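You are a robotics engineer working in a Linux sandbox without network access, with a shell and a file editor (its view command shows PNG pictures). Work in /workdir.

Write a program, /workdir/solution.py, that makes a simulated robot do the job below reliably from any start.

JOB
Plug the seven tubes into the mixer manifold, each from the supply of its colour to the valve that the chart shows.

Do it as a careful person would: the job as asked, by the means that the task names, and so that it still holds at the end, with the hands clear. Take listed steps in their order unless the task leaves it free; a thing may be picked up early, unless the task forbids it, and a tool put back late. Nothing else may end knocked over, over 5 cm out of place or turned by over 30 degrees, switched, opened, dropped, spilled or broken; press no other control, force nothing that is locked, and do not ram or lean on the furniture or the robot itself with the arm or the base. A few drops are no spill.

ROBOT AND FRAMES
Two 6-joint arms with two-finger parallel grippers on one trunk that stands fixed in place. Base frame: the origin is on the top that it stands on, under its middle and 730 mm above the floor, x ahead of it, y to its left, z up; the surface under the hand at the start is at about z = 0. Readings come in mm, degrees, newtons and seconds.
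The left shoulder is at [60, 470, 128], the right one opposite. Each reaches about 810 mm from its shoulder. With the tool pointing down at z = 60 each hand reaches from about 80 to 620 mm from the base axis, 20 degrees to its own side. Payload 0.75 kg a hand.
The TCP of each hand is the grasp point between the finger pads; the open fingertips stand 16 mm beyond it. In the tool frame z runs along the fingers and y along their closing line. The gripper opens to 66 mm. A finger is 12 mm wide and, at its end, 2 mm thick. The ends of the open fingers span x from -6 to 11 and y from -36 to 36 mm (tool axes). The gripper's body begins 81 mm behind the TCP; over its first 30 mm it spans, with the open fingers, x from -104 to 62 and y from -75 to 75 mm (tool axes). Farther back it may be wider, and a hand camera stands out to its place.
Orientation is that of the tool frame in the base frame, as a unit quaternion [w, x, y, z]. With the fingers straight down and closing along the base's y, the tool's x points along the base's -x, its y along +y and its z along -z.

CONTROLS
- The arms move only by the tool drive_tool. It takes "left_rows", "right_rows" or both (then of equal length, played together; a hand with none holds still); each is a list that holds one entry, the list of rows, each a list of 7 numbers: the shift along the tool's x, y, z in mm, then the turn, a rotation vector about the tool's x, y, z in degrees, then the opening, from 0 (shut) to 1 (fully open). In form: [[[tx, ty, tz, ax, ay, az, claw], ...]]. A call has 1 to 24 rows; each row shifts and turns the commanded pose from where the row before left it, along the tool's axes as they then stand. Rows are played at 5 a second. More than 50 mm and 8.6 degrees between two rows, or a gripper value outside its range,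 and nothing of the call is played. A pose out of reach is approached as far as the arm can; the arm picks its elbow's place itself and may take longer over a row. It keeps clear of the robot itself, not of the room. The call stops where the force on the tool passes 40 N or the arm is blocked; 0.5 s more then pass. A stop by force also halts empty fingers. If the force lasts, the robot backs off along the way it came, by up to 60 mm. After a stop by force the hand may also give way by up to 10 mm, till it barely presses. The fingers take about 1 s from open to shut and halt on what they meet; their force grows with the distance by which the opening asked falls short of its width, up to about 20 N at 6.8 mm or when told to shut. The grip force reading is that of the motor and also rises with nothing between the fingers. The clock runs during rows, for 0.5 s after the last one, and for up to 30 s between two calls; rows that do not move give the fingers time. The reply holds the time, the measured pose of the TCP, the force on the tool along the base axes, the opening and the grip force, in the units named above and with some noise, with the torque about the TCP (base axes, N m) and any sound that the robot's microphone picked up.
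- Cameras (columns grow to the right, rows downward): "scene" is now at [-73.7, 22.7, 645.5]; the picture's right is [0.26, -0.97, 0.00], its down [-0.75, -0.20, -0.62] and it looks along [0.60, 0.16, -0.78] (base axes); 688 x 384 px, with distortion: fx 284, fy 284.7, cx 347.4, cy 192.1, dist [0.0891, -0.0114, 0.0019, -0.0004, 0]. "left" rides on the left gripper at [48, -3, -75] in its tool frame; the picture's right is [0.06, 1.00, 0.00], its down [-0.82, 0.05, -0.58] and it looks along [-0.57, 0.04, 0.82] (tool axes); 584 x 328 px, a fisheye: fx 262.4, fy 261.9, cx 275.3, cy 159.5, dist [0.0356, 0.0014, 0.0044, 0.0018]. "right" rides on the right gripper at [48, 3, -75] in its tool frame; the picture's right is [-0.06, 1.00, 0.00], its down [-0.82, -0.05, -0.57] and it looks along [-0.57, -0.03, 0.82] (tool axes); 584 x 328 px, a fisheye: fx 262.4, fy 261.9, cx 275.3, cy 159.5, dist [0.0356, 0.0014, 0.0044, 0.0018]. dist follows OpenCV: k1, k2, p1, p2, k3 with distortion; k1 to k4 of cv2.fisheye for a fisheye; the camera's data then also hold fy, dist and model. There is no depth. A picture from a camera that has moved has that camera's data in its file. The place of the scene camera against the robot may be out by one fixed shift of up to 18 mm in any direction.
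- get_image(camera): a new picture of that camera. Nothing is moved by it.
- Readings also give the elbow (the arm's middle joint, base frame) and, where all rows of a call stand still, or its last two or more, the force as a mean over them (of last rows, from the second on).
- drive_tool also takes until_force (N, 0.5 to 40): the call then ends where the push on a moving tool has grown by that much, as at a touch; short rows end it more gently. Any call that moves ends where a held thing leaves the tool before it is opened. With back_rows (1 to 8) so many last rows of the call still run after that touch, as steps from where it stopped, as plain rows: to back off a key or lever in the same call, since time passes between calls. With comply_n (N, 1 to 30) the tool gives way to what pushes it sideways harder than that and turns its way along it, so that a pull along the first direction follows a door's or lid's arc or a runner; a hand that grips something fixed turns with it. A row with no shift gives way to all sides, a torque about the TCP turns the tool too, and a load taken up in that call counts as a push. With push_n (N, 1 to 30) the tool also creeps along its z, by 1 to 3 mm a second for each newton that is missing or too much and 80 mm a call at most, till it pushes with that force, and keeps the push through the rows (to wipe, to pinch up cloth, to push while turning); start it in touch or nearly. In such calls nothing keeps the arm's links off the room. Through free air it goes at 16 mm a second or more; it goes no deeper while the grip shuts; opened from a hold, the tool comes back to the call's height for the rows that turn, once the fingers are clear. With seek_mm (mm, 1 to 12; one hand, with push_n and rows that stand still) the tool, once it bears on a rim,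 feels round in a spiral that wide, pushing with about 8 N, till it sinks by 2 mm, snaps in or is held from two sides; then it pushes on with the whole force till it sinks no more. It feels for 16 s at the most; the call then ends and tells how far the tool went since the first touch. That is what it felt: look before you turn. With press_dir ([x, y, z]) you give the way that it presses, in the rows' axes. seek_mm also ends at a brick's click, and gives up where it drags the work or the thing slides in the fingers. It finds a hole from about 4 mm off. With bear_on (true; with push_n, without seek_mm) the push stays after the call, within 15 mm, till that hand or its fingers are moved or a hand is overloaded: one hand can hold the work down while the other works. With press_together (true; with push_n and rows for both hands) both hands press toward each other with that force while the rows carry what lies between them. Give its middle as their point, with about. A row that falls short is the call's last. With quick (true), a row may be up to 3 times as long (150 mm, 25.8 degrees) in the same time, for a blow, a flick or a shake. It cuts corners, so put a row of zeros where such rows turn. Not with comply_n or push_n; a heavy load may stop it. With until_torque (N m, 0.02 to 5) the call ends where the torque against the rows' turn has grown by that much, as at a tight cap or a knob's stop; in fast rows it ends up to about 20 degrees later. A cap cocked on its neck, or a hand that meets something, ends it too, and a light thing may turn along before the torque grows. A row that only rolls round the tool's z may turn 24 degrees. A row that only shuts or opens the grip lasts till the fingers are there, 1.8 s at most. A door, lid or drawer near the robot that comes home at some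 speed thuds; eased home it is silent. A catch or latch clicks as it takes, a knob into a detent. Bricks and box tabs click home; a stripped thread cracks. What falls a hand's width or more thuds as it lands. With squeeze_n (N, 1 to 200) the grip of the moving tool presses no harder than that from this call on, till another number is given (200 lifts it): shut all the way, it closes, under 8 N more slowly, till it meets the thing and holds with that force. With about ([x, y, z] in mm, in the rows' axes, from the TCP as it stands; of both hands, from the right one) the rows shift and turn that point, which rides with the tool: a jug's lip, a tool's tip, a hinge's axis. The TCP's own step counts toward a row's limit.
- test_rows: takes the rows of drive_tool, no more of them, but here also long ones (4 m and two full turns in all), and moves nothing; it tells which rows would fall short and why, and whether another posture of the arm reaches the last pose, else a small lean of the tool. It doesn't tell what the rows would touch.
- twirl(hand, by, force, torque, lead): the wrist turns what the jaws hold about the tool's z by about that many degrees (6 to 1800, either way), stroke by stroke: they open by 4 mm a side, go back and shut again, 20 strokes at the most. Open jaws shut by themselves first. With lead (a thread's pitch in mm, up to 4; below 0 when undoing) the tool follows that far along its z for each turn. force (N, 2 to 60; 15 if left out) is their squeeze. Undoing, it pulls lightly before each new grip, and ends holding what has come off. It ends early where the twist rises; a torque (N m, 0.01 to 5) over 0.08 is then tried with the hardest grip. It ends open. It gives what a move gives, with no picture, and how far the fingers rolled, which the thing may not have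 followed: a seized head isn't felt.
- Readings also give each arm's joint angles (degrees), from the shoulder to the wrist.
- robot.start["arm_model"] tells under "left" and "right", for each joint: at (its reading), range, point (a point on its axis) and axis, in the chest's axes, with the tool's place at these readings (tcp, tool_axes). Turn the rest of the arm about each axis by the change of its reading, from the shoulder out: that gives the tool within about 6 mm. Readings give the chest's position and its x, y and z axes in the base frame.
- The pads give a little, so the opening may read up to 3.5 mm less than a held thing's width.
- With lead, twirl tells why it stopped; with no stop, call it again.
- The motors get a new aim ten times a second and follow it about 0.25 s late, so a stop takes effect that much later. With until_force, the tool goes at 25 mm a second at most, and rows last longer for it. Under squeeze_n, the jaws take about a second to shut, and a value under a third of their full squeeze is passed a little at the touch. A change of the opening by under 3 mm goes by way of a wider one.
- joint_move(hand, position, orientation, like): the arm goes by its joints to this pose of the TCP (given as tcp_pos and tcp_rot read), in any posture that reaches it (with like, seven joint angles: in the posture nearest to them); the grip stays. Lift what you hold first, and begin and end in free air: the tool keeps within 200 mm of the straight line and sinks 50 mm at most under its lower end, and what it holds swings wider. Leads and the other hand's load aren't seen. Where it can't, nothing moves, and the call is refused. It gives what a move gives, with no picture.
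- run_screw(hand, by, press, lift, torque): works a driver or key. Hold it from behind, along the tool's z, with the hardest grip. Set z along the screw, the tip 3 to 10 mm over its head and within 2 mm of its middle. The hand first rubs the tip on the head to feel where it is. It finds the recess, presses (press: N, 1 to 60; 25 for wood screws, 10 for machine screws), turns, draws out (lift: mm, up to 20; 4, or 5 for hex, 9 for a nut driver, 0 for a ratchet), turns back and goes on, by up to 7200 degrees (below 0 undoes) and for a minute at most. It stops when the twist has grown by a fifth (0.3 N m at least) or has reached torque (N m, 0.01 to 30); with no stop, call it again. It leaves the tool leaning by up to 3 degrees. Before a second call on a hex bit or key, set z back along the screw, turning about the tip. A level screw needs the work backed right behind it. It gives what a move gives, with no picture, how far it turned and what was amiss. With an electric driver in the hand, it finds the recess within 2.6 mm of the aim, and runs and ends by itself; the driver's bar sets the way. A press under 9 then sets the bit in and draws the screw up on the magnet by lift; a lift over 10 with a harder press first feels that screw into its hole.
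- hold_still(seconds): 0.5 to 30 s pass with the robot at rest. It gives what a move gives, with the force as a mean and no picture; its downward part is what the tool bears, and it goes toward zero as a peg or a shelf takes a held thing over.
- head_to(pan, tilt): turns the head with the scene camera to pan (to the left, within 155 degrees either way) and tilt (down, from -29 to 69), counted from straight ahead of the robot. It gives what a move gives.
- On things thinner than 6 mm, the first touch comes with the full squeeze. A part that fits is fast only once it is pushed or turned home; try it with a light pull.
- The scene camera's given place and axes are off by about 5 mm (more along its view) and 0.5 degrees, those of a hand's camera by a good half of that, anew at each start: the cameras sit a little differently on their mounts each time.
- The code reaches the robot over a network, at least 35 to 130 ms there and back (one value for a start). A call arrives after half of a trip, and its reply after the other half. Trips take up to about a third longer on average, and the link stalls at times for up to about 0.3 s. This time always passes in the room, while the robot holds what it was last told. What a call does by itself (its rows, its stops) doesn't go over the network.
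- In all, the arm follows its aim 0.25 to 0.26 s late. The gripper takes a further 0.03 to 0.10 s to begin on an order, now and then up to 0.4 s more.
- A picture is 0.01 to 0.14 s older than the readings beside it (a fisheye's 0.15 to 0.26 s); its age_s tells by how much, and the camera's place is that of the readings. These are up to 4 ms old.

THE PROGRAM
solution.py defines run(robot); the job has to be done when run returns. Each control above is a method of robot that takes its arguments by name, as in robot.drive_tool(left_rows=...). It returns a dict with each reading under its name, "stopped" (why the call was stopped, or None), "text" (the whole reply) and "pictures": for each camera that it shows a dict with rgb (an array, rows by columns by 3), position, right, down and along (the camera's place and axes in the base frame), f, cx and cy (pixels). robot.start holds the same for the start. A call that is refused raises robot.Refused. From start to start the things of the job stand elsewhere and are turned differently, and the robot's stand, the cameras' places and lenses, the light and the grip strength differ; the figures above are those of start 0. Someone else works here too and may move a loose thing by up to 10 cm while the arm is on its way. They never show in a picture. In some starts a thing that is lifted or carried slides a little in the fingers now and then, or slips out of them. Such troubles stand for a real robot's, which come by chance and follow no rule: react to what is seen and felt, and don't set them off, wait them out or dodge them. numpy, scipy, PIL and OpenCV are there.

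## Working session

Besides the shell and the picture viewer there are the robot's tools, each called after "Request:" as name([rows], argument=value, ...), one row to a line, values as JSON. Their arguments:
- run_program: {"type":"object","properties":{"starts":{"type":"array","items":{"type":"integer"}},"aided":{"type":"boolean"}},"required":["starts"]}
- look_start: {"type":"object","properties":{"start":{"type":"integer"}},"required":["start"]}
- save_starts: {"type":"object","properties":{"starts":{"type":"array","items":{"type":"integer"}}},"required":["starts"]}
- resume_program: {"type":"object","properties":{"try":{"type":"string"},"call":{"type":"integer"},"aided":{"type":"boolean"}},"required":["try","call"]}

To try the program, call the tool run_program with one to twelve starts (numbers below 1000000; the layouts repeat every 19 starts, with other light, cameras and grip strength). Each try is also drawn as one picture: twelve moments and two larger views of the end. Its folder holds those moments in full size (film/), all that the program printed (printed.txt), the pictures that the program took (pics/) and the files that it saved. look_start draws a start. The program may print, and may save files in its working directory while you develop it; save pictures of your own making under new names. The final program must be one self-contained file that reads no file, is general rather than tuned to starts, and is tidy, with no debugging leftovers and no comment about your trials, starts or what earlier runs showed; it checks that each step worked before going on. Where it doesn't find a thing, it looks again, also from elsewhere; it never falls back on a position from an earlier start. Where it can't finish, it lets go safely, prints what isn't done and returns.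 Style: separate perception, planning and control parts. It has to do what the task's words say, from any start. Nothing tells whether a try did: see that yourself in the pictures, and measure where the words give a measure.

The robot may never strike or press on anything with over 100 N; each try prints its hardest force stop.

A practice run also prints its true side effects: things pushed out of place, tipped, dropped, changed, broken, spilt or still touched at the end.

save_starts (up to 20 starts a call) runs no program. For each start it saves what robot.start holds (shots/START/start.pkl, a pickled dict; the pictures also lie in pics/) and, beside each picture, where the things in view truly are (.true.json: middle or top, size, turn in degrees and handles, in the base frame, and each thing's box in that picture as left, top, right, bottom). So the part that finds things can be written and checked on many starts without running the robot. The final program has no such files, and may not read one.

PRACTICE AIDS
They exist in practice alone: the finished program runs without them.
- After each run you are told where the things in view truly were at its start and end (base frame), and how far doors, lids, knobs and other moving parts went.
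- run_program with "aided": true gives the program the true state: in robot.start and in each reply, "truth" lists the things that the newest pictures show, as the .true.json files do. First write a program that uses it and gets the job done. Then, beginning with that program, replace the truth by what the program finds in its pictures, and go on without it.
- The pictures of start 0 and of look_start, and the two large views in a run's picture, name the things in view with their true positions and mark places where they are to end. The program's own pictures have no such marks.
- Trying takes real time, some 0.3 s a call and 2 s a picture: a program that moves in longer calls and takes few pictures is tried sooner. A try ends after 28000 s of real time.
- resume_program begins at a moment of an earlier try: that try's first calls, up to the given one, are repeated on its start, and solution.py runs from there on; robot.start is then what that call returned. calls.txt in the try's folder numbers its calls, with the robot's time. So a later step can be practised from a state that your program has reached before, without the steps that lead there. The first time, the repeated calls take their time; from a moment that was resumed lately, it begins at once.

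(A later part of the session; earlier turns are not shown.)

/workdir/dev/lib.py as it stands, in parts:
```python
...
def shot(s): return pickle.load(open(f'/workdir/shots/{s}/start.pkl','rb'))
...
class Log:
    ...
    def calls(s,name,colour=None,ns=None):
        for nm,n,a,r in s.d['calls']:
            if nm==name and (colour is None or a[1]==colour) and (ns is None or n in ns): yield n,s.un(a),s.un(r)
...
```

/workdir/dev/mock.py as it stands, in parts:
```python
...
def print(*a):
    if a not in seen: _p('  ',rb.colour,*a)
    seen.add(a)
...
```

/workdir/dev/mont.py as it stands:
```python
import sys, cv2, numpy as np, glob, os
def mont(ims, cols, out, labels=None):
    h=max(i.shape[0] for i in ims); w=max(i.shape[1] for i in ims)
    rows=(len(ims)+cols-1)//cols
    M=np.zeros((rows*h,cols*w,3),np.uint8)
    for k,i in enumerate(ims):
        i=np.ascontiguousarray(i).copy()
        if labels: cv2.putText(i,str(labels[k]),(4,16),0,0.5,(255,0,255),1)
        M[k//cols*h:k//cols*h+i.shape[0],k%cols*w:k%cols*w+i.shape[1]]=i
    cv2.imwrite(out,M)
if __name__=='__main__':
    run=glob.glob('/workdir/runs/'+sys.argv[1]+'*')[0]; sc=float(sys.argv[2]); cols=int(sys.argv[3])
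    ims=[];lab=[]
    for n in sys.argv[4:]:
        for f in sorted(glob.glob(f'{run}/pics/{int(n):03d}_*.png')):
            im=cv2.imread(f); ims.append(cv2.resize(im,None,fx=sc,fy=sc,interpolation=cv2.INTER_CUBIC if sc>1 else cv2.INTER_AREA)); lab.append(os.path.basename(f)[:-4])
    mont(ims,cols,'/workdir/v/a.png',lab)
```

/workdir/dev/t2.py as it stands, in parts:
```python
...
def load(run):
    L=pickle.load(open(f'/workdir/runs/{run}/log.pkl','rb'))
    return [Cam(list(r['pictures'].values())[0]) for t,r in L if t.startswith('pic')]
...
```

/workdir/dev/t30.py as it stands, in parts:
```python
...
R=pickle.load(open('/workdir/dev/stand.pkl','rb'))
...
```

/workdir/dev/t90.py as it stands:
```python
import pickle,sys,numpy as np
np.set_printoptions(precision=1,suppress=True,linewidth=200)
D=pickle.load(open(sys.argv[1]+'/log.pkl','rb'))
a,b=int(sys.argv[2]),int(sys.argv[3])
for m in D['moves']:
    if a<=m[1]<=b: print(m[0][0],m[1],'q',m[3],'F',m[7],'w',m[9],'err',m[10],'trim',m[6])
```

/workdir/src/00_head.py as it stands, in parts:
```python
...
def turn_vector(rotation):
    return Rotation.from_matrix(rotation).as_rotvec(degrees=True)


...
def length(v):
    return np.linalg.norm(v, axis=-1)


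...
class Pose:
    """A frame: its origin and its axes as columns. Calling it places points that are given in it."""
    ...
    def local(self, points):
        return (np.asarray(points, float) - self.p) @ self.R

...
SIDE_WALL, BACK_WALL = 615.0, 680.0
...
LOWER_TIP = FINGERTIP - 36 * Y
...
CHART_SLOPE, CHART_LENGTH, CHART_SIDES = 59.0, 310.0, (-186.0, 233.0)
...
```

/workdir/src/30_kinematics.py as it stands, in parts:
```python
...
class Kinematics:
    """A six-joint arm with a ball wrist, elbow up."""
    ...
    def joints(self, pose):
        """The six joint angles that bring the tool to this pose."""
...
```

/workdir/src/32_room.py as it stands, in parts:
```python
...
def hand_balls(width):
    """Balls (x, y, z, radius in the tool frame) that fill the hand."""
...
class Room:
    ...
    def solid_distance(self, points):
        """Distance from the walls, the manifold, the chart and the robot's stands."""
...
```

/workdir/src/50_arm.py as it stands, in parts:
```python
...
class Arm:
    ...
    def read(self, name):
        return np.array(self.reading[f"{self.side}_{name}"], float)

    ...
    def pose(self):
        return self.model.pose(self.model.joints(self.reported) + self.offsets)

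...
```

```bash
cd /workdir; cat dev/t80.py; cat > dev/t91.py <<'EOF'
import pickle,sys,glob,numpy as np
np.set_printoptions(precision=1,suppress=True,linewidth=200)
for d in sorted(glob.glob('runs/0[56]*')):
    if int(d[5:8])<int(sys.argv[1]): continue
    try: D=pickle.load(open(d+'/log.pkl','rb'))
    except Exception: continue
    M=D['moves']; inj='INJECTED high' in open(d+'/printed.txt').read()
    for c in D['calls']:
        if c[0]=='plan_lever':
            ms=[m for m in M if m[1]>c[1]]
            k=next((i for i,m in enumerate(ms[:60]) if m[0]=='left'),None)
            if k is None or k<3 or ms[k+1][0]!='right': continue
            print(d[5:],'inj' if inj else '   ',c[1],k,'in F',ms[k-2][7],'twist F',ms[k-1][7],'T',ms[k-1][8]*10,'w',ms[k-1][9],'err',ms[k-1][10],'| pull F',ms[k][7],'err',ms[k][10])
EOF
python3 dev/t91.py 50
```

```text
exec(open('dev/lib.py').read())
np.set_printoptions(precision=1)
for d in sorted(glob.glob('runs/0[3-9]*')):
    if not os.path.exists(d+'/log.pkl') or int(d[5:8])<int(sys.argv[1]) or 'plan_lever' not in open(d+'/printed.txt').read(): continue
    L=Log(d[5:]); M=L.d['moves']
    for n,a,r in L.calls('plan_lever'):
        side='right' if a[2]<0 else 'left'; K=Kinematics(shot(0),side)
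        ms=[m for m in M if m[1]>n and m[0]==side][:60]
        G=np.array([K.pose(m[4]).p for m in ms]); dz=np.diff(G,axis=0)
        low=[i+1 for i in range(len(dz)) if abs(dz[i,2]+.5)<.08 and length(dz[i,:2])<.15]
        low=[i for k,i in enumerate(low) if i==low[0]+k]
        if not low: print(L.name,n,'no low'); continue
        e=low[-1]; tw=next((i for i in range(e+2,len(ms)) if length(G[i]-G[i-1])>12),e)
        print(L.name,n,np.round(a[3:]),'steps',len(low),'Fz',np.array([ms[i][7][2] for i in low[-4:]]),'ez %.1f w %.1f'%(ms[e][10][2],ms[e][9]),'| in',tw-e-1,'F',ms[tw-1][7],'| twist F',ms[tw][7],'err',ms[tw][10])
051_start122     47 13 in F [ -5.5 -10.1   5.2] twist F [-25.  -27.   12.2] T [-19.5 -45.7 -34.6] w 66.1 err [ 0.  -0.5  5. ] | pull F [-1.5  6.2 -0.2] err [ 1.7  2.7 -0.4]
051_start122     94 16 in F [-11.8 -27.4  14.6] twist F [ -6.3 -11.4   6.5] T [-5.1  2.1  3.3] w 65.7 err [-1.7 -1.1  3.5] | pull F [-4.1  3.5  2.3] err [2.6 2.6 3.2]
051_start27     47 14 in F [ -7.5 -13.9   6.9] twist F [-16.8 -18.9   8.6] T [-10.1 -23.7 -21.9] w 66.0 err [-0.2 -2.4  4.1] | pull F [-2.5  5.3 -0.1] err [ 1.5  0.5 -0.5]
051_start27     87 19 in F [-11.3 -23.5  12.5] twist F [-4.7 -5.8  5.3] T [-2.   0.5  3.8] w 65.8 err [-5.6  2.7  4.4] | pull F [-3.5  3.5  2.8] err [ 1.9  0.3 -1.3]
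051_start4454     46 13 in F [ -6.7 -10.4   6.1] twist F [-16.9 -18.6   7.9] T [-11.6 -27.8 -22.9] w 66.0 err [-0.8 -1.8  3.9] | pull F [-3.1  4.6  0.9] err [ 2.5  2.1 -1.4]
051_start4454     88 15 in F [-12.1 -22.6  13.3] twist F [-3.  -1.6  3.3] T [-0.4 -1.4  1.5] w 65.8 err [-3.6  1.8  3.2] | pull F [-3.8  5.7  0.5] err [1.3 1.2 0.7]
051_start84     48 15 in F [ -5.1 -10.3   5.6] twist F [-15.8 -20.2   9.9] T [-13.8 -25.9 -14.5] w 66.0 err [-2.3 -0.9  6. ] | pull F [-1.8  5.6 -0.3] err [ 1.6 -0.1 -1.4]
051_start84     93 20 in F [-12.7 -26.   13.5] twist F [ -7.8 -10.1   4.9] T [-4.3  1.5  2.6] w 65.7 err [-6.2  1.7  5.6] | pull F [-4.6  4.   1.1] err [ 2.8  1.6 -0.1]
052_start122     51 19 in F [ -8.1 -12.7   7.6] twist F [-1.5 -4.4  1.4] T [ 1.2 -0.9  2. ] w 65.9 err [-3.7  1.6  3. ] | pull F [-1.8  4.6  0.6] err [ 1.1  1.8 -0.4]
052_start122     106 22 in F [ -3.9 -12.4   6.4] twist F [-1.4 -9.   3.6] T [-3.7  0.   3.6] w 65.5 err [11.6 -7.9  3.5] | pull F [ 5.  -3.2  0.6] err [1.7 1.2 0.9]
052_start4454     48 20 in F [ -7.7 -14.    6. ] twist F [ -6.1 -10.8   4.7] T [-0.7 -0.1  0.8] w 66.0 err [-0.8 -2.3  2.5] | pull F [-2.6  5.4 -0.7] err [ 2.9  1.6 -1.9]
052_start4454     105 17 in F [ -6.1 -12.1   6.7] twist F [-2.8 -1.2  0.6] T [-1.7 -0.4  0.9] w 66.0 err [1.1 0.1 3. ] | pull F [-4.   5.3  1.2] err [ 2.3  1.3 -0. ]
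052_start84     48 26 in F [ -5.3 -11.9   5.4] twist F [-22.7 -27.2  12.8] T [-17.9 -42.  -34.1] w 66.0 err [-3.4  0.3  6.4] | pull F [-2.8  6.1  0. ] err [ 0.9  0.7 -2.1]
052_start84     111 25 in F [ -5.3 -13.7   5.5] twist F [-1.6 -4.9  1. ] T [-2.6 -1.5  2. ] w 65.3 err [10.1 -5.7  3.8] | pull F [-4.5  4.   0.6] err [ 3.   0.5 -0.5]
054_start5     658 18 in F [ -2.6 -11.2   4.3] twist F [ -5.1 -11.6   4.1] T [-2.   0.5  2.8] w 66.0 err [-0.5 -2.9  2.3] | pull F [-0.9  7.1 -0.8] err [-1.9  1.3 -1.5]
057_start255     68 15 in F [ -9.5 -17.    7.3] twist F [-15.5 -20.3   8.8] T [-11.  -18.7 -12.6] w 66.1 err [-4.2  0.6  2.7] | pull F [-1.9  5.1  0.5] err [ 1.3  0.3 -0. ]
057_start255     105 18 in F [ -5.1 -10.7   5.7] twist F [-3.6 -5.2  2.4] T [-3.3  1.7  3.2] w 65.9 err [ 0.5 -0.4  3.7] | pull F [-3.7  4.   1.9] err [2.7 0.6 0.4]
060_start205512     52 25 in F [ -6.5 -13.5   4.9] twist F [-19.5 -24.3   9.8] T [-13.2 -26.2 -22.2] w 65.9 err [-3.3  0.3  4.7] | pull F [-2.1  6.1 -0.2] err [ 0.9  0.2 -2.2]
060_start205512     115 23 in F [ -4.5 -12.2   3.4] twist F [ -5.4 -12.8   5.1] T [-5.2  2.3  3.4] w 65.5 err [ 7.6 -6.   3.3] | pull F [ 0.4 -0.5  2.2] err [ 3.2 -1.3  4.2]
062_start205512 inj 50 24 in F [ -7.9 -12.3   4.9] twist F [-17.5 -23.6  11.3] T [-16.2 -29.  -17.8] w 65.9 err [-4.5  1.7  6.5] | pull F [-2.1  5.3 -0.8] err [ 1.8  0.3 -1.6]
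062_start205512 inj 100 27 in F [ -4.6 -10.7   1.2] twist F [ 2.7 -3.5 -0.9] T [-1.9  0.1  1.2] w 65.5 err [16.6 -8.5 -0.3] | pull F [-21.9  24.5   9.5] err [-2.4 16.2 -6.3]
062_start205512 inj 198 7 in F [ -3.9 -10.6   0.5] twist F [ 0.7 -2.3 -0.6] T [-2.1 -1.2  0.4] w 65.5 err [ 21.3 -10.3   0.4] | pull F [-13.3  16.6  -2.7] err [ 1.2 12.8 -6.9]
062_start7608     50 18 in F [ -8.2 -13.2   6.7] twist F [-18.6 -21.5   9.8] T [-12.9 -23.8 -16.9] w 66.1 err [-3.8 -0.5  3.3] | pull F [-2.6  5.7 -0.4] err [ 1.4  1.  -2. ]
062_start7608     93 18 in F [ -5.1 -11.8   7.5] twist F [-4.3 -3.4  1. ] T [-1.8 -1.   1.9] w 65.8 err [-0.3  1.1  3.8] | pull F [ 5.8 -3.7  0.6] err [1.9 1.9 1.2]
062_start7627 inj 50 20 in F [ -8.  -14.4   6.9] twist F [-18.3 -21.5  10.6] T [-16.3 -36.2 -22.2] w 66.0 err [-1.3  0.3  4.3] | pull F [-1.4  5.3  0.3] err [ 2.3  2.4 -1.8]
062_start7627 inj 95 25 in F [ -5.2 -13.8   2.5] twist F [-2.3 -5.5  0.4] T [-3.1  1.   2.1] w 65.9 err [ 2.8 -3.8 -1.9] | pull F [ 4.7 -3.7  1.7] err [-0.1  1.8  1.7]
062_start7646 inj 50 19 in F [ -8.9 -15.8   6.8] twist F [ -7.9 -13.5   5. ] T [-1.6  1.4  1.6] w 66.0 err [-2.1 -1.   1.3] | pull F [-1.6  5.7  0.5] err [ 1.5  1.4 -2.2]
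062_start7646 inj 92 22 in F [ -4.7 -12.8   2.3] twist F [-2.7 -4.4  0. ] T [-2.8 -0.5  1.3] w 66.0 err [ 4.9 -4.6 -2.9] | pull F [-5.6  4.7  0.9] err [ 1.2 -0.3  1.7]
062_start7665     47 17 in F [ -5.7 -11.7   6.2] twist F [-24.  -25.8  13.1] T [-17.8 -44.8 -34.6] w 66.1 err [-0.6  1.9  5.4] | pull F [-3.2  6.  -0.2] err [ 1.9  1.5 -1.7]
062_start7665     85 15 in F [ -6.1 -10.5   6. ] twist F [-1.9  1.3 -0.7] T [-1.  -1.2  0.4] w 66.0 err [-0.8  1.2  2.2] | pull F [-5.2  4.9  0.9] err [2.8 0.  0.2]
062_start7684     50 16 in F [ -6.9 -12.    4.7] twist F [-24.2 -26.9  13.1] T [-18.9 -45.9 -32.6] w 66.2 err [-4.7  0.9  5.1] | pull F [-1.8  4.2  0.4] err [ 1.9  1.4 -2.4]
062_start7684     92 18 in F [ -6.1 -12.5   6.5] twist F [-2.4 -5.1  2.7] T [-2.5 -0.4  2.5] w 65.9 err [ 2.3 -1.   3.4] | pull F [ 6.2 -4.9  1.4] err [0.5 1.9 1.8]
062_start7703 inj 50 16 in F [ -8.6 -13.    5.6] twist F [ -6.4 -10.5   3.6] T [-0.8  0.2  0.8] w 65.9 err [-4.9  0.8  1.4] | pull F [-1.9  5.5  0.2] err [ 1.9 -1.3 -1.6]
062_start7703 inj 89 22 in F [ -4.1 -12.8   2.5] twist F [-3.7 -4.8  0.3] T [-3.5  0.   1.8] w 65.9 err [ 4.5 -3.3 -1.7] | pull F [-3.8  4.5  1.3] err [2.7 0.3 0.2]
062_start7722     49 19 in F [ -8.2 -14.3   7.9] twist F [ -6.3 -10.5   5.6] T [-0.8  0.8  1. ] w 65.9 err [ 0.1 -2.4  1.8] | pull F [-2.5  6.   0.1] err [ 1.1  1.8 -3. ]
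062_start7722     91 15 in F [ -8.7 -17.5   8.8] twist F [-0.4  0.  -1. ] T [-1.2 -0.4  2.7] w 65.9 err [0.7 0.5 2.7] | pull F [-4.1  4.4  0. ] err [ 1.1  1.3 -1. ]
```

```bash
cd /workdir; cat src/30_kinematics.py; python3 dev/t90.py runs/062_start7684 60 72;  python3 dev/t90.py runs/062_start7722 62 72; python3 - <<'EOF'
import pickle
s=pickle.load(open('/workdir/shots/0/start.pkl','rb'))
print(s['arm_model']['right'])
EOF
```

```text
# ======================================================================================
# Planning
# ======================================================================================

# ---- The arms ----

class Kinematics:
    """A six-joint arm with a ball wrist, elbow up."""

    def __init__(self, start, side):
        model = start["arm_model"][side]
        point, at = np.array(model["point"], float), model["at"]
        self.shoulder = point[1] + np.round(start["chest position"])
        self.sense = np.sign(model["axis"][0][2])
        self.lengths = np.linalg.norm(np.diff([point[1], point[3], point[5], model["tcp"]], axis=0), axis=1)
        upper = turn(Z, -self.sense * at[0]) @ (point[3] - point[1])
        self.crank = np.degrees(np.arctan2(upper[0], upper[2])) - at[1]
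        self.limits = np.delete(model["range"], 2, axis=0)

    def pose(self, q):
        waist = turn(Z, self.sense * q[0])
        upper, fore = waist @ turn(Y, q[1] + self.crank), waist @ turn(Y, q[1] + q[2])
        R = fore @ turn(Z, self.sense * q[3]) @ turn(Y, q[4]) @ turn(Z, self.sense * q[5])
        return Pose(self.shoulder + self.lengths @ [upper[:, 2], fore[:, 2], R[:, 2]], R)

    def joints(self, pose):
        """The six joint angles that bring the tool to this pose."""
        a, b, c = self.lengths
        wrist = pose.p - c * pose.R[:, 2] - self.shoulder
        d = np.clip(np.linalg.norm(wrist), 50, a + b - 0.01)
        slope = angle_between(wrist, Z)
        upper = slope - np.degrees(np.arccos((a * a + d * d - b * b) / (2 * a * d)))
        fore = slope + np.degrees(np.arccos((b * b + d * d - a * a) / (2 * b * d)))
        W = (turn(Z, bearing(wrist)) @ turn(Y, fore)).T @ pose.R
        return np.array([self.sense * bearing(wrist), upper - self.crank, fore - upper + self.crank,
                         self.sense * bearing(W[:, 2]), angle_between(W[:, 2], Z),
                         self.sense * bearing(W[2] * [-1, 1, 1])])

    def torques(self, q, force):
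        """The joint torques (N m) with which the tool exerts this force."""
        levers = [self.pose(q + 0.01 * joint).p for joint in np.eye(6)] - self.pose(q).p
        return levers @ force / np.radians(0.01) / 1000

    def margin(self, pose):
        """Degrees left to a joint limit, a stretched or folded arm, a straight wrist or the wall."""
        q = self.joints(pose)
        elbow = self.shoulder + self.lengths[0] * np.sin(np.radians(q[1])) * heading(self.sense * q[0])
        wrist = pose.p - self.lengths[2] * pose.R[:, 2]
        return min((q - self.limits[:, 0]).min(), (self.limits[:, 1] - q).min(), q[2] - self.crank - 15, 162 - q[2],
                   q[4] - 10, (SIDE_WALL - 60 - elbow[1]) / 5, (length(level(wrist - self.shoulder)) - 60) / 3)


def grip_axes(pin, side, slant):
    """Tool axes for a plug whose pin points along pin, with the hand slanted toward side."""
    pin = unit(pin)
    side = unit(side - np.dot(side, pin) * pin)
    c, s = np.cos(np.radians(slant)), np.sin(np.radians(slant))
    z, x = c * pin - s * side, -s * pin - c * side
    return np.column_stack([x, np.cross(z, x), z])


def upright_axes(camera_bearing, lean=0.0):
    """Fingers down, the camera on the given side of them; they lean toward it by lean."""
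    return turn(Z, camera_bearing) @ turn(Y, -lean) @ np.diag([1.0, -1.0, -1.0])
r 60 q [43.9 46.6 72.  67.1 50.4 -8.2] F [-1.3 -3.3  4.1] w 65.9 err [3.1 1.2 1.8] trim [-0.3  1.6  3. ]
r 61 q [43.9 46.6 72.2 67.4 50.4 -8.4] F [ 1.6 -0.8  5. ] w 65.5 err [3.1 1.1 2.4] trim [-0.3  1.6  3. ]
r 62 q [44.7 47.3 70.6 66.8 50.3 -7. ] F [-3.3 -6.6  3.9] w 65.9 err [1.3 2.1 2.4] trim [-0.3  1.6  3. ]
r 63 q [44.7 47.4 70.6 66.8 50.3 -7. ] F [-4.4 -7.2  2.8] w 65.9 err [1.6 1.1 2.4] trim [-0.3  1.6  3. ]
r 64 q [44.8 47.4 70.5 66.6 50.2 -6.5] F [-4.7 -8.8  3.8] w 65.9 err [2.  0.2 2.3] trim [-0.3  1.6  3. ]
r 65 q [44.7 47.5 70.3 66.5 50.4 -6. ] F [ -6.9 -12.    4.7] w 65.9 err [ 2.7 -0.5  2.3] trim [-0.3  1.6  3. ]
r 66 q [43.9 51.1 62.8 61.7 53.3 27.6] F [-24.2 -26.9  13.1] w 66.2 err [-4.7  0.9  5.1] trim [-0.3  1.6  3. ]
l 68 q [66.1 41.6 66.1  1.5 75.2 98.4] F [-1.8  4.2  0.4] w 13.3 err [ 1.9  1.4 -2.4] trim [-1.5 -2.6  2.1]
r 69 q [44.8 47.5 70.5 66.9 50.1 -7. ] F [3.6 2.7 2.4] w 65.5 err [2.3 0.3 2.4] trim [-0.3  1.6  3. ]
r 70 q [40.2 40.  77.8 64.7 54.8 -7.6] F [ 0.8  1.8 -2.8] w 65.9 err [-1.7  0.  -7. ] trim [-0.3  1.6  3. ]
r 71 q [ 49.  -30.6 104.8  -1.3 105.3  49.9] F [-0.2 -0.2 -2.8] w 65.9 err [-3.3 -2.2  2.4] trim [0. 0. 0.]
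l 72 q [66.2 42.  65.6  1.5 75.4 98.5] F [-1.7  4.3 -0.4] w 28.5 err [ 1.1 -0.5 -2.7] trim [-1.5 -2.6  2.1]
r 62 q [44.9 46.3 72.6 67.2 49.4 -7.8] F [-2.  -6.4  4.3] w 65.9 err [-0.8  0.1  1.6] trim [-0.6 -0.1  1.8]
r 63 q [45.1 46.4 72.4 67.3 49.3 -7.7] F [-3.  -6.1  3.4] w 65.8 err [-1.2  0.9  1.7] trim [-0.6 -0.1  1.8]
r 64 q [45.2 46.5 72.1 67.2 49.3 -7.4] F [-2.7 -7.2  4. ] w 65.9 err [-1.2  0.9  1.8] trim [-0.6 -0.1  1.8]
r 65 q [45.2 46.5 72.1 67.  49.2 -6.9] F [-5.4 -7.6  4.9] w 65.9 err [-0.8  0.2  1.8] trim [-0.6 -0.1  1.8]
r 66 q [45.2 46.7 71.8 67.  49.3 -6.4] F [ -6.4 -11.5   6.2] w 65.9 err [-0.2 -0.3  1.7] trim [-0.6 -0.1  1.8]
r 67 q [45.2 46.8 71.6 66.8 49.3 -5.8] F [ -8.2 -14.3   7.9] w 65.9 err [ 0.6 -1.   1.7] trim [-0.6 -0.1  1.8]
r 68 q [43.3 51.2 64.2 64.6 52.6 35.3] F [ -6.3 -10.5   5.6] w 65.9 err [ 0.1 -2.4  1.8] trim [-0.6 -0.1  1.8]
l 70 q [66.3 41.1 67.1  1.4 74.4 98.3] F [-2.5  6.   0.1] w 12.5 err [ 1.1  1.8 -3. ] trim [-1.2 -1.   0.5]
r 71 q [45.  46.9 71.6 67.5 49.3 -7.1] F [3.4 2.  2.2] w 65.7 err [ 2.2 -1.3  1.7] trim [-0.6 -0.1  1.8]
r 72 q [40.4 38.8 79.6 65.7 53.7 -8.6] F [ 4.5  4.4 -2.4] w 65.9 err [-2.3 -1.6 -4.1] trim [-0.6 -0.1  1.8]
{'at': [0.08, -3.76, 0.0, 99.17, 0.01, 85.48, -0.01], 'range': [[-175.0, 175.0], [-104.0, 70.0], [0.0, 0.0], [2.0, 178.0], [-175.0, 175.0], [-105.0, 126.0], [-175.0, 175.0]], 'point': [[60.0, -470.0, -48.0], [60.0, -470.0, 0.0], [60.0, -470.0, 0.0], [99.8, -469.9, 303.3], [298.9, -469.7, 284.4], [398.4, -469.5, 275.0], [396.8, -469.5, 170.2]], 'axis': [[0.0, 0.0, 1.0], [-0.0014, 1.0, 0.0], [0.0, 0.0, 0.0], [-0.0014, 1.0, 0.0], [0.9955, 0.0013, -0.0944], [-0.0013, 1.0, 0.0003], [-0.0156, 0.0002, -0.9999]], 'slides': [False, False, False, False, False, False, False], 'tcp': [395.4, -469.5, 75.2], 'tool_axes':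 [[-0.9999, -0.0007, 0.0148], [-0.0007, 1.0, 0.0002], [-0.0148, 0.0002, -0.9999]]}
```

```bash
cd /workdir; cat > dev/t92.py <<'EOF'
exec(open('dev/lib.py').read())
np.set_printoptions(precision=2,suppress=True)
K=Kinematics(shot(0),'right')
def tau(q,F,T):
    P=K.pose(q); out=[]
    for j in np.eye(6):
        Q=K.pose(q+0.01*j); out.append(((Q.p-P.p)/1000@F+np.radians(turn_vector(Q.R@P.R.T))@T)/np.radians(0.01))
    return np.array(out)
for name,ns in (('062_start7684',(65,66,69)),('062_start7722',(67,68)),('062_start7665',(63,64,65,66)),('062_start7646',(68,69,70,71))):
    L=Log(name)
    for m in L.d['moves']:
        if m[1] in ns and m[0]=='right':
            P=K.pose(m[3]); print(name,m[1],'tau',tau(m[3],m[7],m[8]),'aim-q',m[2]-m[3],'p',P.p,'x',P.R[:,0],'y',P.R[:,1])
EOF
python3 dev/t92.py; ls runs/062_start7684/film; grep -n "def hand_balls" -A16 src/32_room.py
```

```text
062_start7684 65 tau [-0.54 -1.43  1.92 -0.55  1.7   0.17] aim-q [ 1.36  0.12 -0.38  1.   -0.27 -1.2 ] p [394.66  60.36  33.24] x [-0.98 -0.21  0.05] y [-0.08  0.57  0.82]
062_start7684 66 tau [ 0.21 -6.63  2.04 -3.41  0.82 -1.27] aim-q [ 0.47  0.91 -0.45  3.34 -0.04  8.2 ] p [411.36  64.06  30.24] x [-0.9   0.09  0.43] y [0.39 0.62 0.68]
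062_start7684 69 tau [-0.9  -1.79 -1.87  0.5  -0.59  0.01] aim-q [ 0.26 -1.2   0.48  0.8  -0.06 -0.49] p [394.16  61.16  33.34] x [-0.98 -0.21  0.04] y [-0.09  0.56  0.82]
062_start7722 67 tau [-0.56 -3.    1.63 -0.37  2.13  0.26] aim-q [ 1.04  0.3  -0.37  1.58 -0.03 -2.03] p [390.74  60.94  33.21] x [-0.98 -0.2   0.05] y [-0.07  0.57  0.82]
062_start7722 68 tau [-0.27 -2.19  1.   -0.27  1.84  0.02] aim-q [ 1.17  0.16 -0.26  1.25 -0.29 -0.34] p [414.33  61.73  27.3 ] x [-0.81  0.19  0.56] y [0.56 0.57 0.6 ]
062_start7665 63 tau [-0.95 -2.43  1.14 -0.37  1.61  0.11] aim-q [ 1.5   0.23 -0.44  1.08 -0.18 -1.04] p [396.84  60.44  33.11] x [-0.98 -0.2   0.04] y [-0.08  0.57  0.82]
062_start7665 64 tau [ 0.24 -6.76  1.81 -3.07  0.54 -1.15] aim-q [ 0.6   1.12 -0.77  2.93  0.32  8.08] p [413.63  64.33  30.7 ] x [-0.9   0.1   0.43] y [0.4  0.61 0.68]
062_start7646 68 tau [-0.61 -2.13  2.48 -0.64  2.34  0.28] aim-q [ 0.97  0.46 -1.15  1.06 -0.1  -1.34] p [388.08  61.08  33.19] x [-0.98 -0.2   0.05] y [-0.08  0.57  0.82]
062_start7646 69 tau [-0.38 -1.39  2.09 -0.65  2.35  0.05] aim-q [ 0.96  0.17 -0.48  1.45 -0.32 -0.33] p [412.08  63.28  27.49] x [-0.81  0.19  0.56] y [0.55 0.58 0.61]
00_0s.png
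01_15s.png
02_34s.png
03_63s.png
04_80s.png
05_99s.png
06_118s.png
07_140s.png
08_174s.png
09_220s.png
10_241s.png
11_261s.png
10:def hand_balls(width):
11-    """Balls (x, y, z, radius in the tool frame) that fill the hand."""
12-    finger = np.array([(-0.5, 1, 15, 2), (5.5, 1, 15, 2), (2.5, 2, 6, 5), (2.5, 5, -4, 8), (3, 9, -18, 11),
13-                       (8, 14, -42, 17), (0, 22, -72, 21)]) + [0, width / 2, 0, 0]
14-    body = [(0, -28, -98, 30), (0, 28, -98, 30), (50, 0, -80, 16), (-82, 0, -108, 29), (-45, 0, -115, 24),
15-            (0, 0, -145, 36), (0, 0, -200, 42)]
16-    return np.vstack([finger, finger * [1, -1, 1, 1], body])
17-
18-
19-def tube_balls(points):
20-    """Balls along a tube, from pin to pin."""
21-    ends = [points[i] + np.outer([5, 10, 16, 22], unit(points[i] - points[j])) for i, j in ((0, 5), (-1, -6))]
22-    points = np.vstack([points, *ends])
23-    in_plug = length(points[:, None] - [end[0] for end in ends]).min(1) < 14
24-    return np.column_stack([points, np.where(in_plug, BODY_RADIUS, TUBE_RADIUS)])
25-
26-
```

```bash
cd /workdir; sed -n 26,171p src/32_room.py; cat dev/lib.py; python3 - <<'EOF'
import json,glob
for f in glob.glob('/workdir/shots/8/pics/*.true.json'):
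    d=json.load(open(f)); 
    for t in (d if isinstance(d,list) else d.get('things',[])):
        if 'plug' not in t['name'] or 'blue' in t['name']: print(f.split('/')[-1][:9],{k:v for k,v in t.items() if k in('name','centre','size','turn','yaw','top')})
EOF
```

```text
def drooping_balls(grip, overhang):
    """Balls in the tool frame along a tube that hangs from the fingers to both sides."""
    reach = np.linspace(-overhang, overhang, 13)[:, None]
    return np.insert(0.85 * (reach * unit(level(grip.R[:, 0])) - np.abs(reach) * Z) @ grip.R, 3, 10, axis=1)


def bent_tube(first, second):
    """The likely course of a tube between two plug poses."""
    t = np.linspace(0, 1, 100)[:, None]
    a, b = first(SLEEVE_END * Z), second(SLEEVE_END * Z)
    for handle in range(30, 160, 4):
        c, d = a - handle * first.R[:, 2], b - handle * second.R[:, 2]
        curve = (1 - t) ** 3 * a + 3 * t * (1 - t) * ((1 - t) * c + t * d) + t ** 3 * b
        if length(np.diff(curve, axis=0)).sum() > PLUG_SPACING + 2 * SLEEVE_END:
            break
    return np.vstack([np.linspace(first.p, a, 10), curve, np.linspace(b, second.p, 10)])


class Room:
    """What is known of the bench: the fixtures, and where each tube lies or is plugged."""

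    LIMITS = np.array([(-60, -470, -1e3), (BACK_WALL, SIDE_WALL, 1e3)])

    def __init__(self):
        self.manifold = self.home = self.chart = None
        self.supplies, self.valves = [], []
        self.courses = {}
        self.plugged = {}
        self.carried = set()

    def socket_of(self, colour, row):
        return row, (self.supplies, self.valves)[row].index(colour)

    def seat(self, socket):
        """The pose of a plug that is home in the socket."""
        return self.manifold * Pose(SOCKETS[socket] + BODY_HALF * Z, plug_axes(-Z, X))

    def move_manifold(self, pose):
        shift, self.manifold = pose * self.manifold.inverse(), pose
        self.courses.update({colour: shift(self.courses[colour]) for colour in self.plugged.values()})

    def footprint_distance(self, points):
        return box_distance(self.manifold.local(points)[:, :2], -MANIFOLD_HALF, MANIFOLD_HALF)

    def pinned_points(self, tube):
        """The tube's points under the manifold, in the manifold's frame."""
        under = (self.footprint_distance(tube.points) < 2.5) & (tube.points[:, 2] < 12)
        return self.manifold.local(tube.points[under & (tube.colour not in self.carried)])

    def whereabouts(self, colour):
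        """Points near which a tube is looked for: the manifold, and its last known course."""
        return np.vstack([self.manifold(SOCKETS[VALVE]), self.courses.get(colour, self.manifold.p)])

    def highest(self, colour):
        """How high a loose tube can lie; one that has slipped from the hand may lean on those that stand."""
        return 170 if colour in self.carried and self.plugged else 52

    def solid_distance(self, points):
        """Distance from the walls, the manifold, the chart and the robot's stands."""
        half = np.append(MANIFOLD_HALF, 0)
        distances = [
            -box_distance(points, *self.LIMITS),
            box_distance(self.manifold.local(points), -half - 80 * Z, half),
            box_distance(self.chart.local(points), (-100, CHART_SIDES[0], -200), (CHART_LENGTH, CHART_SIDES[1], 5)),
            length(points[..., :2]) - 50,
            box_distance(np.abs(points), (0, 365, -50), (165, 575, 80))]
        return np.min(distances, axis=0)

    def tube_distance(self, points, skip=()):
        balls = [tube_balls(course) for colour, course in self.courses.items() if colour not in skip]
        if not balls:
            return np.full(np.shape(points)[:-1], 1e3)
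        balls = np.vstack(balls)
        distance, nearest = cKDTree(balls[:, :3]).query(points)
        return distance - balls[nearest, 3]

    def clearances(self, tools, balls, skip=()):
        """For each tool pose, the distance of the hand's balls from solid things and from tubes."""
        centres, radii = np.array([tool(balls[:, :3]) for tool in tools]), balls[:, 3]
        above = np.where(radii > 15, centres[..., 2], 1e3)
        return ((np.minimum(self.solid_distance(centres), above) - radii).min(1),
                (self.tube_distance(centres, skip) - radii).min(1))


def direct_path(model, start, goal, step=30.0):
    """Poses that swing evenly round the shoulder, with the wrist's joints turning evenly too."""
    q0, q1 = model.joints(start), model.joints(goal)
    ends = np.array([start.p, goal.p]) - level(model.shoulder)
    polar = np.column_stack([length(level(ends)), bearing(ends), ends[:, 2]])
    count = int(max(length(goal.p - start.p) / step, np.abs(q1 - q0).max() / 12)) + 1
    while True:
        path = [Pose(level(model.shoulder + radius * heading(angle), z), model.pose(q).R)
                for (radius, angle, z), q in zip(np.linspace(*polar, count + 1), np.linspace(q0, q1, count + 1))]
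        swing = max(length(turn_vector(a.R.T @ b.R)) for a, b in zip(path, path[1:])) / min(7.5, step / 2)
        if swing <= 1:
            return path[1:]
        count = int(count * swing) + 1


def path_through(model, stops, step=30.0):
    legs = [(a, b) for a, b in zip(stops, stops[1:]) if not (np.allclose(a.p, b.p) and np.allclose(a.R, b.R))]
    return [pose for a, b in legs for pose in direct_path(model, a, b, step)] or stops[-1:]


def detours(room, model, start, goal):
    """Lists of stops between two poses, from the shortest way to the widest."""
    def upright(pose):
        out = level(pose.p - model.shoulder)
        return Pose(pose.p + max(320 - length(out), 0) * unit(out), turn_onto(pose.R[:, 2], -Z) @ pose.R)

    outer = max(room.manifold.local([start.p, goal.p])[:, 1], key=abs)
    corner = room.manifold(np.append((MANIFOLD_HALF + 70) * [-1, np.sign(outer)], 0))
    lifted = [[Pose(level(end.p, max(end.p[2], top)), end.R) for end in (start, goal)] for top in range(20, 330, 50)]
    yield from lifted
    for a, b in lifted:
        across = direct_path(model, a, b)
        middle = across[len(across) // 2]
        inward = 70 * unit(level(room.manifold(-150 * X) - middle.p))
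        yield from ([a, Pose(level(corner, max(a.p[2], b.p[2])), middle.R), b], [a, upright(middle), b], [a], [b],
                    [a, a.shifted(inward), b.shifted(inward), b], [upright(a), b], [a, upright(b)],
                    [upright(a), upright(b)])


def plan_route(room, model, start, goal, balls, step):
    """The first path that keeps the hand clear, or else the one that comes nearest to it."""
    need = np.minimum(np.min(room.clearances([start, goal], balls), axis=0) - 3, 25)
    least = min(model.margin(start) - 2, 0)
    routes = []
    for stops in detours(room, model, start, goal):
        if min(map(model.margin, stops)) < least:
            continue
        path = path_through(model, [start, *stops, goal], step)
        places = np.array([pose.p for pose in path])
        wanted = np.min([need[i] + 0.15 * length(places - end.p) for i, end in enumerate((start, goal))], axis=0)
        clearances = room.clearances(path, balls)
        if clearances[0].min() < min(*need, 0) - 10 or min(map(model.margin, path)) < least:
            continue
        solid, loose = clearances - np.minimum(wanted, 25)
        slack = min(solid.min(), 0.5 * loose.min())
        if slack >= 0:
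            return path
        routes.append((slack, path))
    if not routes:
        raise Setback("the arm has no free way")
    return max(routes, key=lambda route: route[0] - 0.03 * len(route[1]))[1]
import glob,pickle,sys,os,json
for _f in sorted(glob.glob('/workdir/src/*.py')): exec(compile(open(_f).read(),_f,'exec'))
sys.path.append('/workdir/dev')
from mont import mont
np.set_printoptions(precision=2,suppress=True,linewidth=200)
def shot(s): return pickle.load(open(f'/workdir/shots/{s}/start.pkl','rb'))
def up(rgb,k): return cv2.resize(np.ascontiguousarray(rgb[:,:,::-1]),None,fx=k,fy=k,interpolation=cv2.INTER_CUBIC)
def dots(im,uv,k,col=(255,0,255),r=1,off=(0,0)):
    for u in uv.reshape(-1,2):
        if np.all(np.abs(u)<5000): cv2.circle(im,tuple(int(v) for v in np.round((u-off+.5)*k-.5)),r,col,-1)
def rays(v,uv):
    uv=np.asarray(uv,float).reshape(-1,1,2); K=np.array([[v.focal[0],0,v.centre[0]],[0,v.focal[1],v.centre[1]],[0,0,1]])
    n=(cv2.fisheye.undistortPoints(uv,K,v.dist[:4]) if v.fisheye else cv2.undistortPoints(uv,K,v.dist)).reshape(-1,2)
    return unit(np.c_[n,np.ones(len(n))])@v.pose.R.T
def tcp(r,side='left'): return Pose(np.array(r[side+'_tcp_pos'],float),Rotation.from_quat(np.roll(r[side+'_tcp_rot'],-1)).as_matrix())
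def calviews(s):
    """calibrated views of run 010"""
    K,x,N=pickle.load(open('/workdir/dev/sol.pkl','rb'))[s]; M=pickle.load(open('/workdir/dev/cal.pkl','rb'))[s][0]
    Mt=Pose(M.p+[x[0],x[1],x[15]],turn_by([x[16],x[17],x[2]])@M.R)
    L=pickle.load(open(f'/workdir/runs/010_start{s}/log.pkl','rb')); V=[]
    for tag,r,p in L[1:]:
        v=View(p['pictures']['left']); T=K.pose(K.joints(tcp(r))+x[3:9]); v.pose=T*Pose(x[9:12],turn_by(x[12:15]))*N; v.hide_fingers(T,66); v.truth=p.get('truth'); V.append(v)
    sc=View(L[0][2]['pictures']['scene']); F=find_manifold(sc); sc.pose.p+=Mt.p-F.p; sc.truth=L[0][2].get('truth')
    return Mt,sc,V
class Log:
    def __init__(s,run):
        s.dir=sorted(glob.glob(f'/workdir/runs/{run}'))[-1]; s.d=pickle.load(open(s.dir+'/log.pkl','rb')); s.name=os.path.basename(s.dir)
    def view(s,i):
        d=s.d['views'][i]; v=View.__new__(View); v.rgb=cv2.imdecode(d['png'],1); v.pose=Pose(*d['pose']); v.id=i
        for k in('focal','centre','dist','fisheye','truth','n','where','width'): setattr(v,k,d[k])
        v.clear=np.pad(np.ones(np.array(v.rgb.shape[:2])-4,np.float32),2)
        if d['tool']: v.tool=Pose(*d['tool']); v.hide_fingers(v.tool,d['width'])
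        return v
    def un(s,x):
        if isinstance(x,tuple):
            if x[0]=='view':
                v=s.view(x[1]); v.pose=Pose(x[2],x[3]); return v.riding(v.pose) if x[4] else v
            if x[0]=='room':
                r=Room(); vars(r).update(s.un(x[1])); return r
            return Pose(*x[1:]) if x[0]=='pose' else Tube(*x[1:])
        if isinstance(x,list): return [s.un(y) for y in x]
        if isinstance(x,dict): return {k:s.un(y) for k,y in x.items()}
        return x
    def calls(s,name,colour=None,ns=None):
        for nm,n,a,r in s.d['calls']:
            if nm==name and (colour is None or a[1]==colour) and (ns is None or n in ns): yield n,s.un(a),s.un(r)
def draw_plug(v,plug,half=45,k=3,col=(255,0,255),others=()):
    c=np.round(v.project(plug.p)).astype(int); im=up(cv2.getRectSubPix(v.rgb,(2*half+1,2*half+1),tuple(map(float,c))),k)
    for pl,cc in [(plug,col)]+[(o,(255,255,0)) for o in others]:
        p,al,f1,f2,_,sh=PLUG_EDGES[:6]; e=pl.local(v.pose.p)-p; f=((e*f1).sum(1)>0).astype(int)+((e*f2).sum(1)>0); m=(f==1)|((f==2)&(sh>0))
        dots(im,v.project(pl(p[m])),k,cc,1,c-half)
    return im

def draw_held(v,plug,half=40,k=4):
    c=np.round(v.project(plug.p)).astype(int); im=up(cv2.getRectSubPix(v.rgb,(2*half+1,2*half+1),tuple(map(float,c))),k)
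    dots(im,v.project(plug(HELD_EDGES[0])),k,(255,255,0),1,c-half); return im
def rooms():
    for s,(a,b,c,d) in pickle.load(open('/workdir/dev/rooms.pkl','rb')).items():
        r=Room(); r.manifold=Pose(a,b); r.chart=Pose(c,d); r.supplies=COLOURS; r.valves=['white','green','brown','yellow','blue','red','orange']; yield s,r
000_scene {'name': 'brown tube', 'centre': [220.0, 338.0, 6.0]}
000_scene {'name': 'white tube', 'centre': [267.0, -118.0, 6.0]}
000_scene {'name': 'yellow tube', 'centre': [409.0, 530.0, 5.0]}
000_scene {'name': 'green tube', 'centre': [329.0, 115.0, 6.0]}
000_scene {'name': 'orange tube', 'centre': [315.0, 374.0, 5.0]}
000_scene {'name': 'blue tube', 'centre': [331.0, -79.0, 5.0]}
000_right {'name': 'brown tube', 'centre': [220.0, 338.0, 6.0]}
000_right {'name': 'white tube', 'centre': [267.0, -118.0, 6.0]}
000_right {'name': 'yellow tube', 'centre': [409.0, 530.0, 5.0]}
000_right {'name': 'green tube', 'centre': [329.0, 115.0, 6.0]}
000_right {'name': 'orange tube', 'centre': [315.0, 374.0, 5.0]}
000_right {'name': 'blue tube', 'centre': [331.0, -79.0, 5.0]}
000_left. {'name': 'brown tube', 'centre': [220.0, 338.0, 6.0]}
000_left. {'name': 'white tube', 'centre': [267.0, -118.0, 6.0]}
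000_left. {'name': 'yellow tube', 'centre': [409.0, 530.0, 5.0]}
000_left. {'name': 'green tube', 'centre': [329.0, 115.0, 6.0]}
000_left. {'name': 'orange tube', 'centre': [315.0, 374.0, 5.0]}
000_left. {'name': 'blue tube', 'centre': [331.0, -79.0, 5.0]}
```

```bash
cd /workdir; sed -n 62,72p runs/062_start7684/calls.txt; python3 - <<'EOF'
import cv2
a=cv2.imread('/workdir/runs/062_start7684/film/06_118s.png'); print(a.shape)
h,w=a.shape[:2]
cv2.imwrite('/workdir/v/a.png',cv2.resize(a[int(.15*h):int(.7*h),int(.3*w):int(.8*w)],None,fx=3,fy=3,interpolation=cv2.INTER_CUBIC))
EOF
```

```text
62 104.4 s drive_tool
63 105.2 s drive_tool
64 106.0 s drive_tool
65 106.8 s drive_tool
66 111.6 s drive_tool
67 117.0 s drive_tool
68 118.4 s drive_tool
69 123.2 s drive_tool
70 128.2 s drive_tool
71 132.2 s drive_tool
72 133.4 s drive_tool
(400, 640, 3)
```

View /workdir/v/a.png

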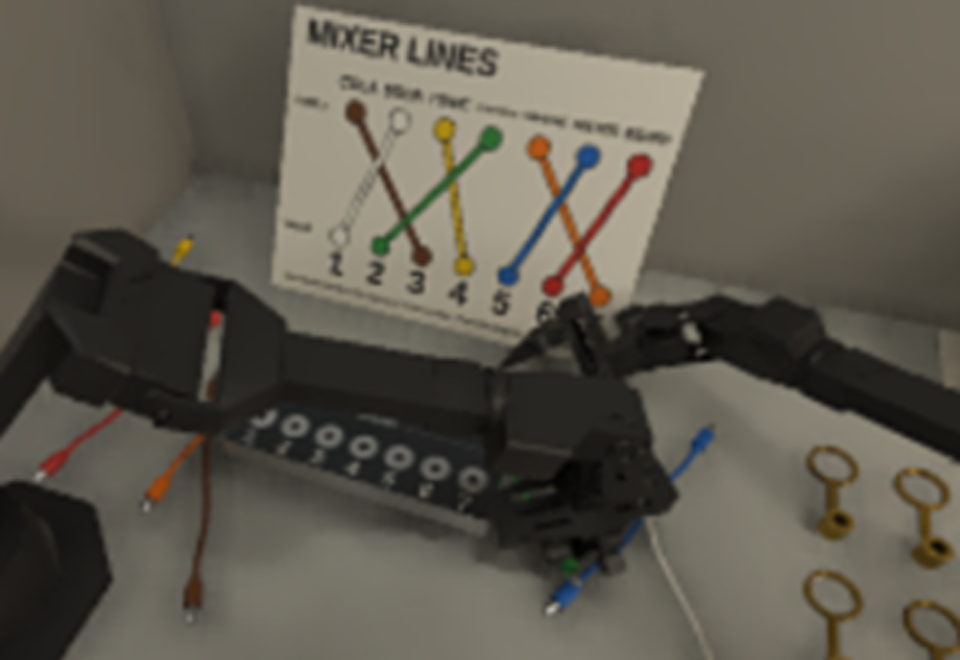

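```bash
cd /workdir; cat > dev/t93.py <<'EOF'
exec(open('dev/lib.py').read())
np.set_printoptions(precision=1,suppress=True)
K=Kinematics(shot(0),'right'); B=hand_balls(66)
print(BACK_WALL,CHART_SIDES,CHART_LENGTH,LOWER_TIP)
for d in sorted(glob.glob('runs/0[56]*')):
    if int(d[5:8])<52 or not os.path.exists(d+'/log.pkl') or 'plan_lever' not in open(d+'/printed.txt').read(): continue
    L=Log(d[5:]); M=L.d['moves']
    for n,a,r in L.calls('plan_lever'):
        ms=[m for m in M if m[1]>n]
        k=next((i for i,m in enumerate(ms[:60]) if m[0]=='left'),None)
        if k is None or k<3 or ms[k+1][0]!='right' or a[3]<0: continue
        m=ms[k-1]; room=a[0]
        cal=[c for c in L.d['calls'] if c[0]=='calibrate']
        # true pose: planned lever orientation gives the offsets
        vs=[v for v in L.d['views'] if v['tool'] and v['n']<n and v['n']>=30 and v['n']<40]
        v=vs[-1]; mm=[x for x in M if x[0]=='right' and x[1]<v['n']][-1]; off=K.joints(Pose(*v['tool']))-mm[3]
        P=K.pose(m[3]+off); C=P(B[:,:3]); dd=room.solid_distance(C)-B[:,3]
        print(L.name,'F %.0f'%length(m[7]),'chart',room.chart.p,'bulge',C[17],'loc',room.chart.local(C[17]),'d',dd[14:], 'up finger',dd[:7].min().round(1),dd[7:14].min().round(1))
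EOF
python3 dev/t93.py
```

```text
680.0 (-186.0, 233.0) 310.0 [  2.5 -36.   17. ]
052_start122 F 5 chart [500. 158.   0.] bulge [ 226.7  -55.6 -373.6] loc [-459.1 -218.4   38.6] d [105.  132.7 100.4 154.4 152.5 150.1 191.7] up finger 98.7 41.4
052_start4454 F 13 chart [502. 158.   0.] bulge [ 225.2  -52.8 -366.3] loc [-456.6 -210.8   48.6] d [104.1 131.   99.4 152.3 150.9 149.4 191.5] up finger 95.3 38.7
052_start84 F 38 chart [504. 160.   0.] bulge [ 220.5  -50.1 -371.3] loc [-464.2 -210.1   51.8] d [ 95.6 117.5  84.  147.1 143.1 138.8 181.4] up finger 79.4 27.0
054_start5 F 13 chart [452. 136.   0.] bulge [ 181.   -44.7 -433.2] loc [-510.8 -180.7    9.2] d [ 52.6  80.9  45.1 107.5 102.6  96.3 137.1] up finger 66.0 -0.1
057_start255 F 27 chart [506. 162.   0.] bulge [ 132.3  -68.3 -292.8] loc [-441.3 -236.7  166.1] d [127.3 123.3 168.6  69.9 106.3 147.9 179.4] up finger 85.8 111.3
060_start205512 F 33 chart [504. 158.   0.] bulge [509.6 -35.6  54.2] loc [  49.3 -193.6   23.1] d [59.6 66.6 65.2 -9.4 32.3 71.4 89.9] up finger 21.2 -9.5
062_start205512 F 31 chart [504. 160.   0.] bulge [510.9 -31.7  58.4] loc [  53.6 -191.7   24.2] d [59.6 67.  65.8 -9.  33.3 72.6 90.8] up finger 21.4 -9.8
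062_start7608 F 30 chart [502. 160.   0.] bulge [511.5 -36.   58.5] loc [  53.3 -196.2   24.9] d [61.8 67.7 66.6 -6.7 34.5 73.9 92.9] up finger 20.1 -6.4
062_start7627 F 30 chart [502. 160.   0.] bulge [514.3 -30.9  64.5] loc [  63.3 -190.7   19.8] d [ 60.3  66.6  64.6 -13.5  28.9  68.6  87.4] up finger 21.2 -8.8
062_start7646 F 16 chart [504. 160.   0.] bulge [508.  -40.3  50.3] loc [  46.9 -200.2   19.5] d [59.9 61.2 65.6 -8.7 29.7 68.1 87.3] up finger 21.3 -8.8
062_start7665 F 38 chart [504. 158.   0.] bulge [516.  -32.1  66.7] loc [  63.4 -190.1   24. ] d [61.4 69.4 65.9 -9.5 33.  72.6 91. ] up finger 23.0 -8.4
062_start7684 F 38 chart [508. 162.   0.] bulge [515.4 -29.5  66.6] loc [  59.2 -191.6   30.8] d [62.1 68.3 66.8 -2.6 39.9 79.5 97.5] up finger 20.0 -6.1
062_start7703 F 13 chart [506. 160.   0.] bulge [506.8 -41.2  50.6] loc [  45.7 -201.2   22.4] d [60.9 64.4 66.2 -5.9 32.8 71.3 90.4] up finger 20.1 -7.3
062_start7722 F 13 chart [504. 160.   0.] bulge [509.9 -42.   50.3] loc [  48.  -201.8   17.8] d [61.8 59.4 66.7 -8.6 28.5 67.  87.1] up finger 24.0 -7.7
```

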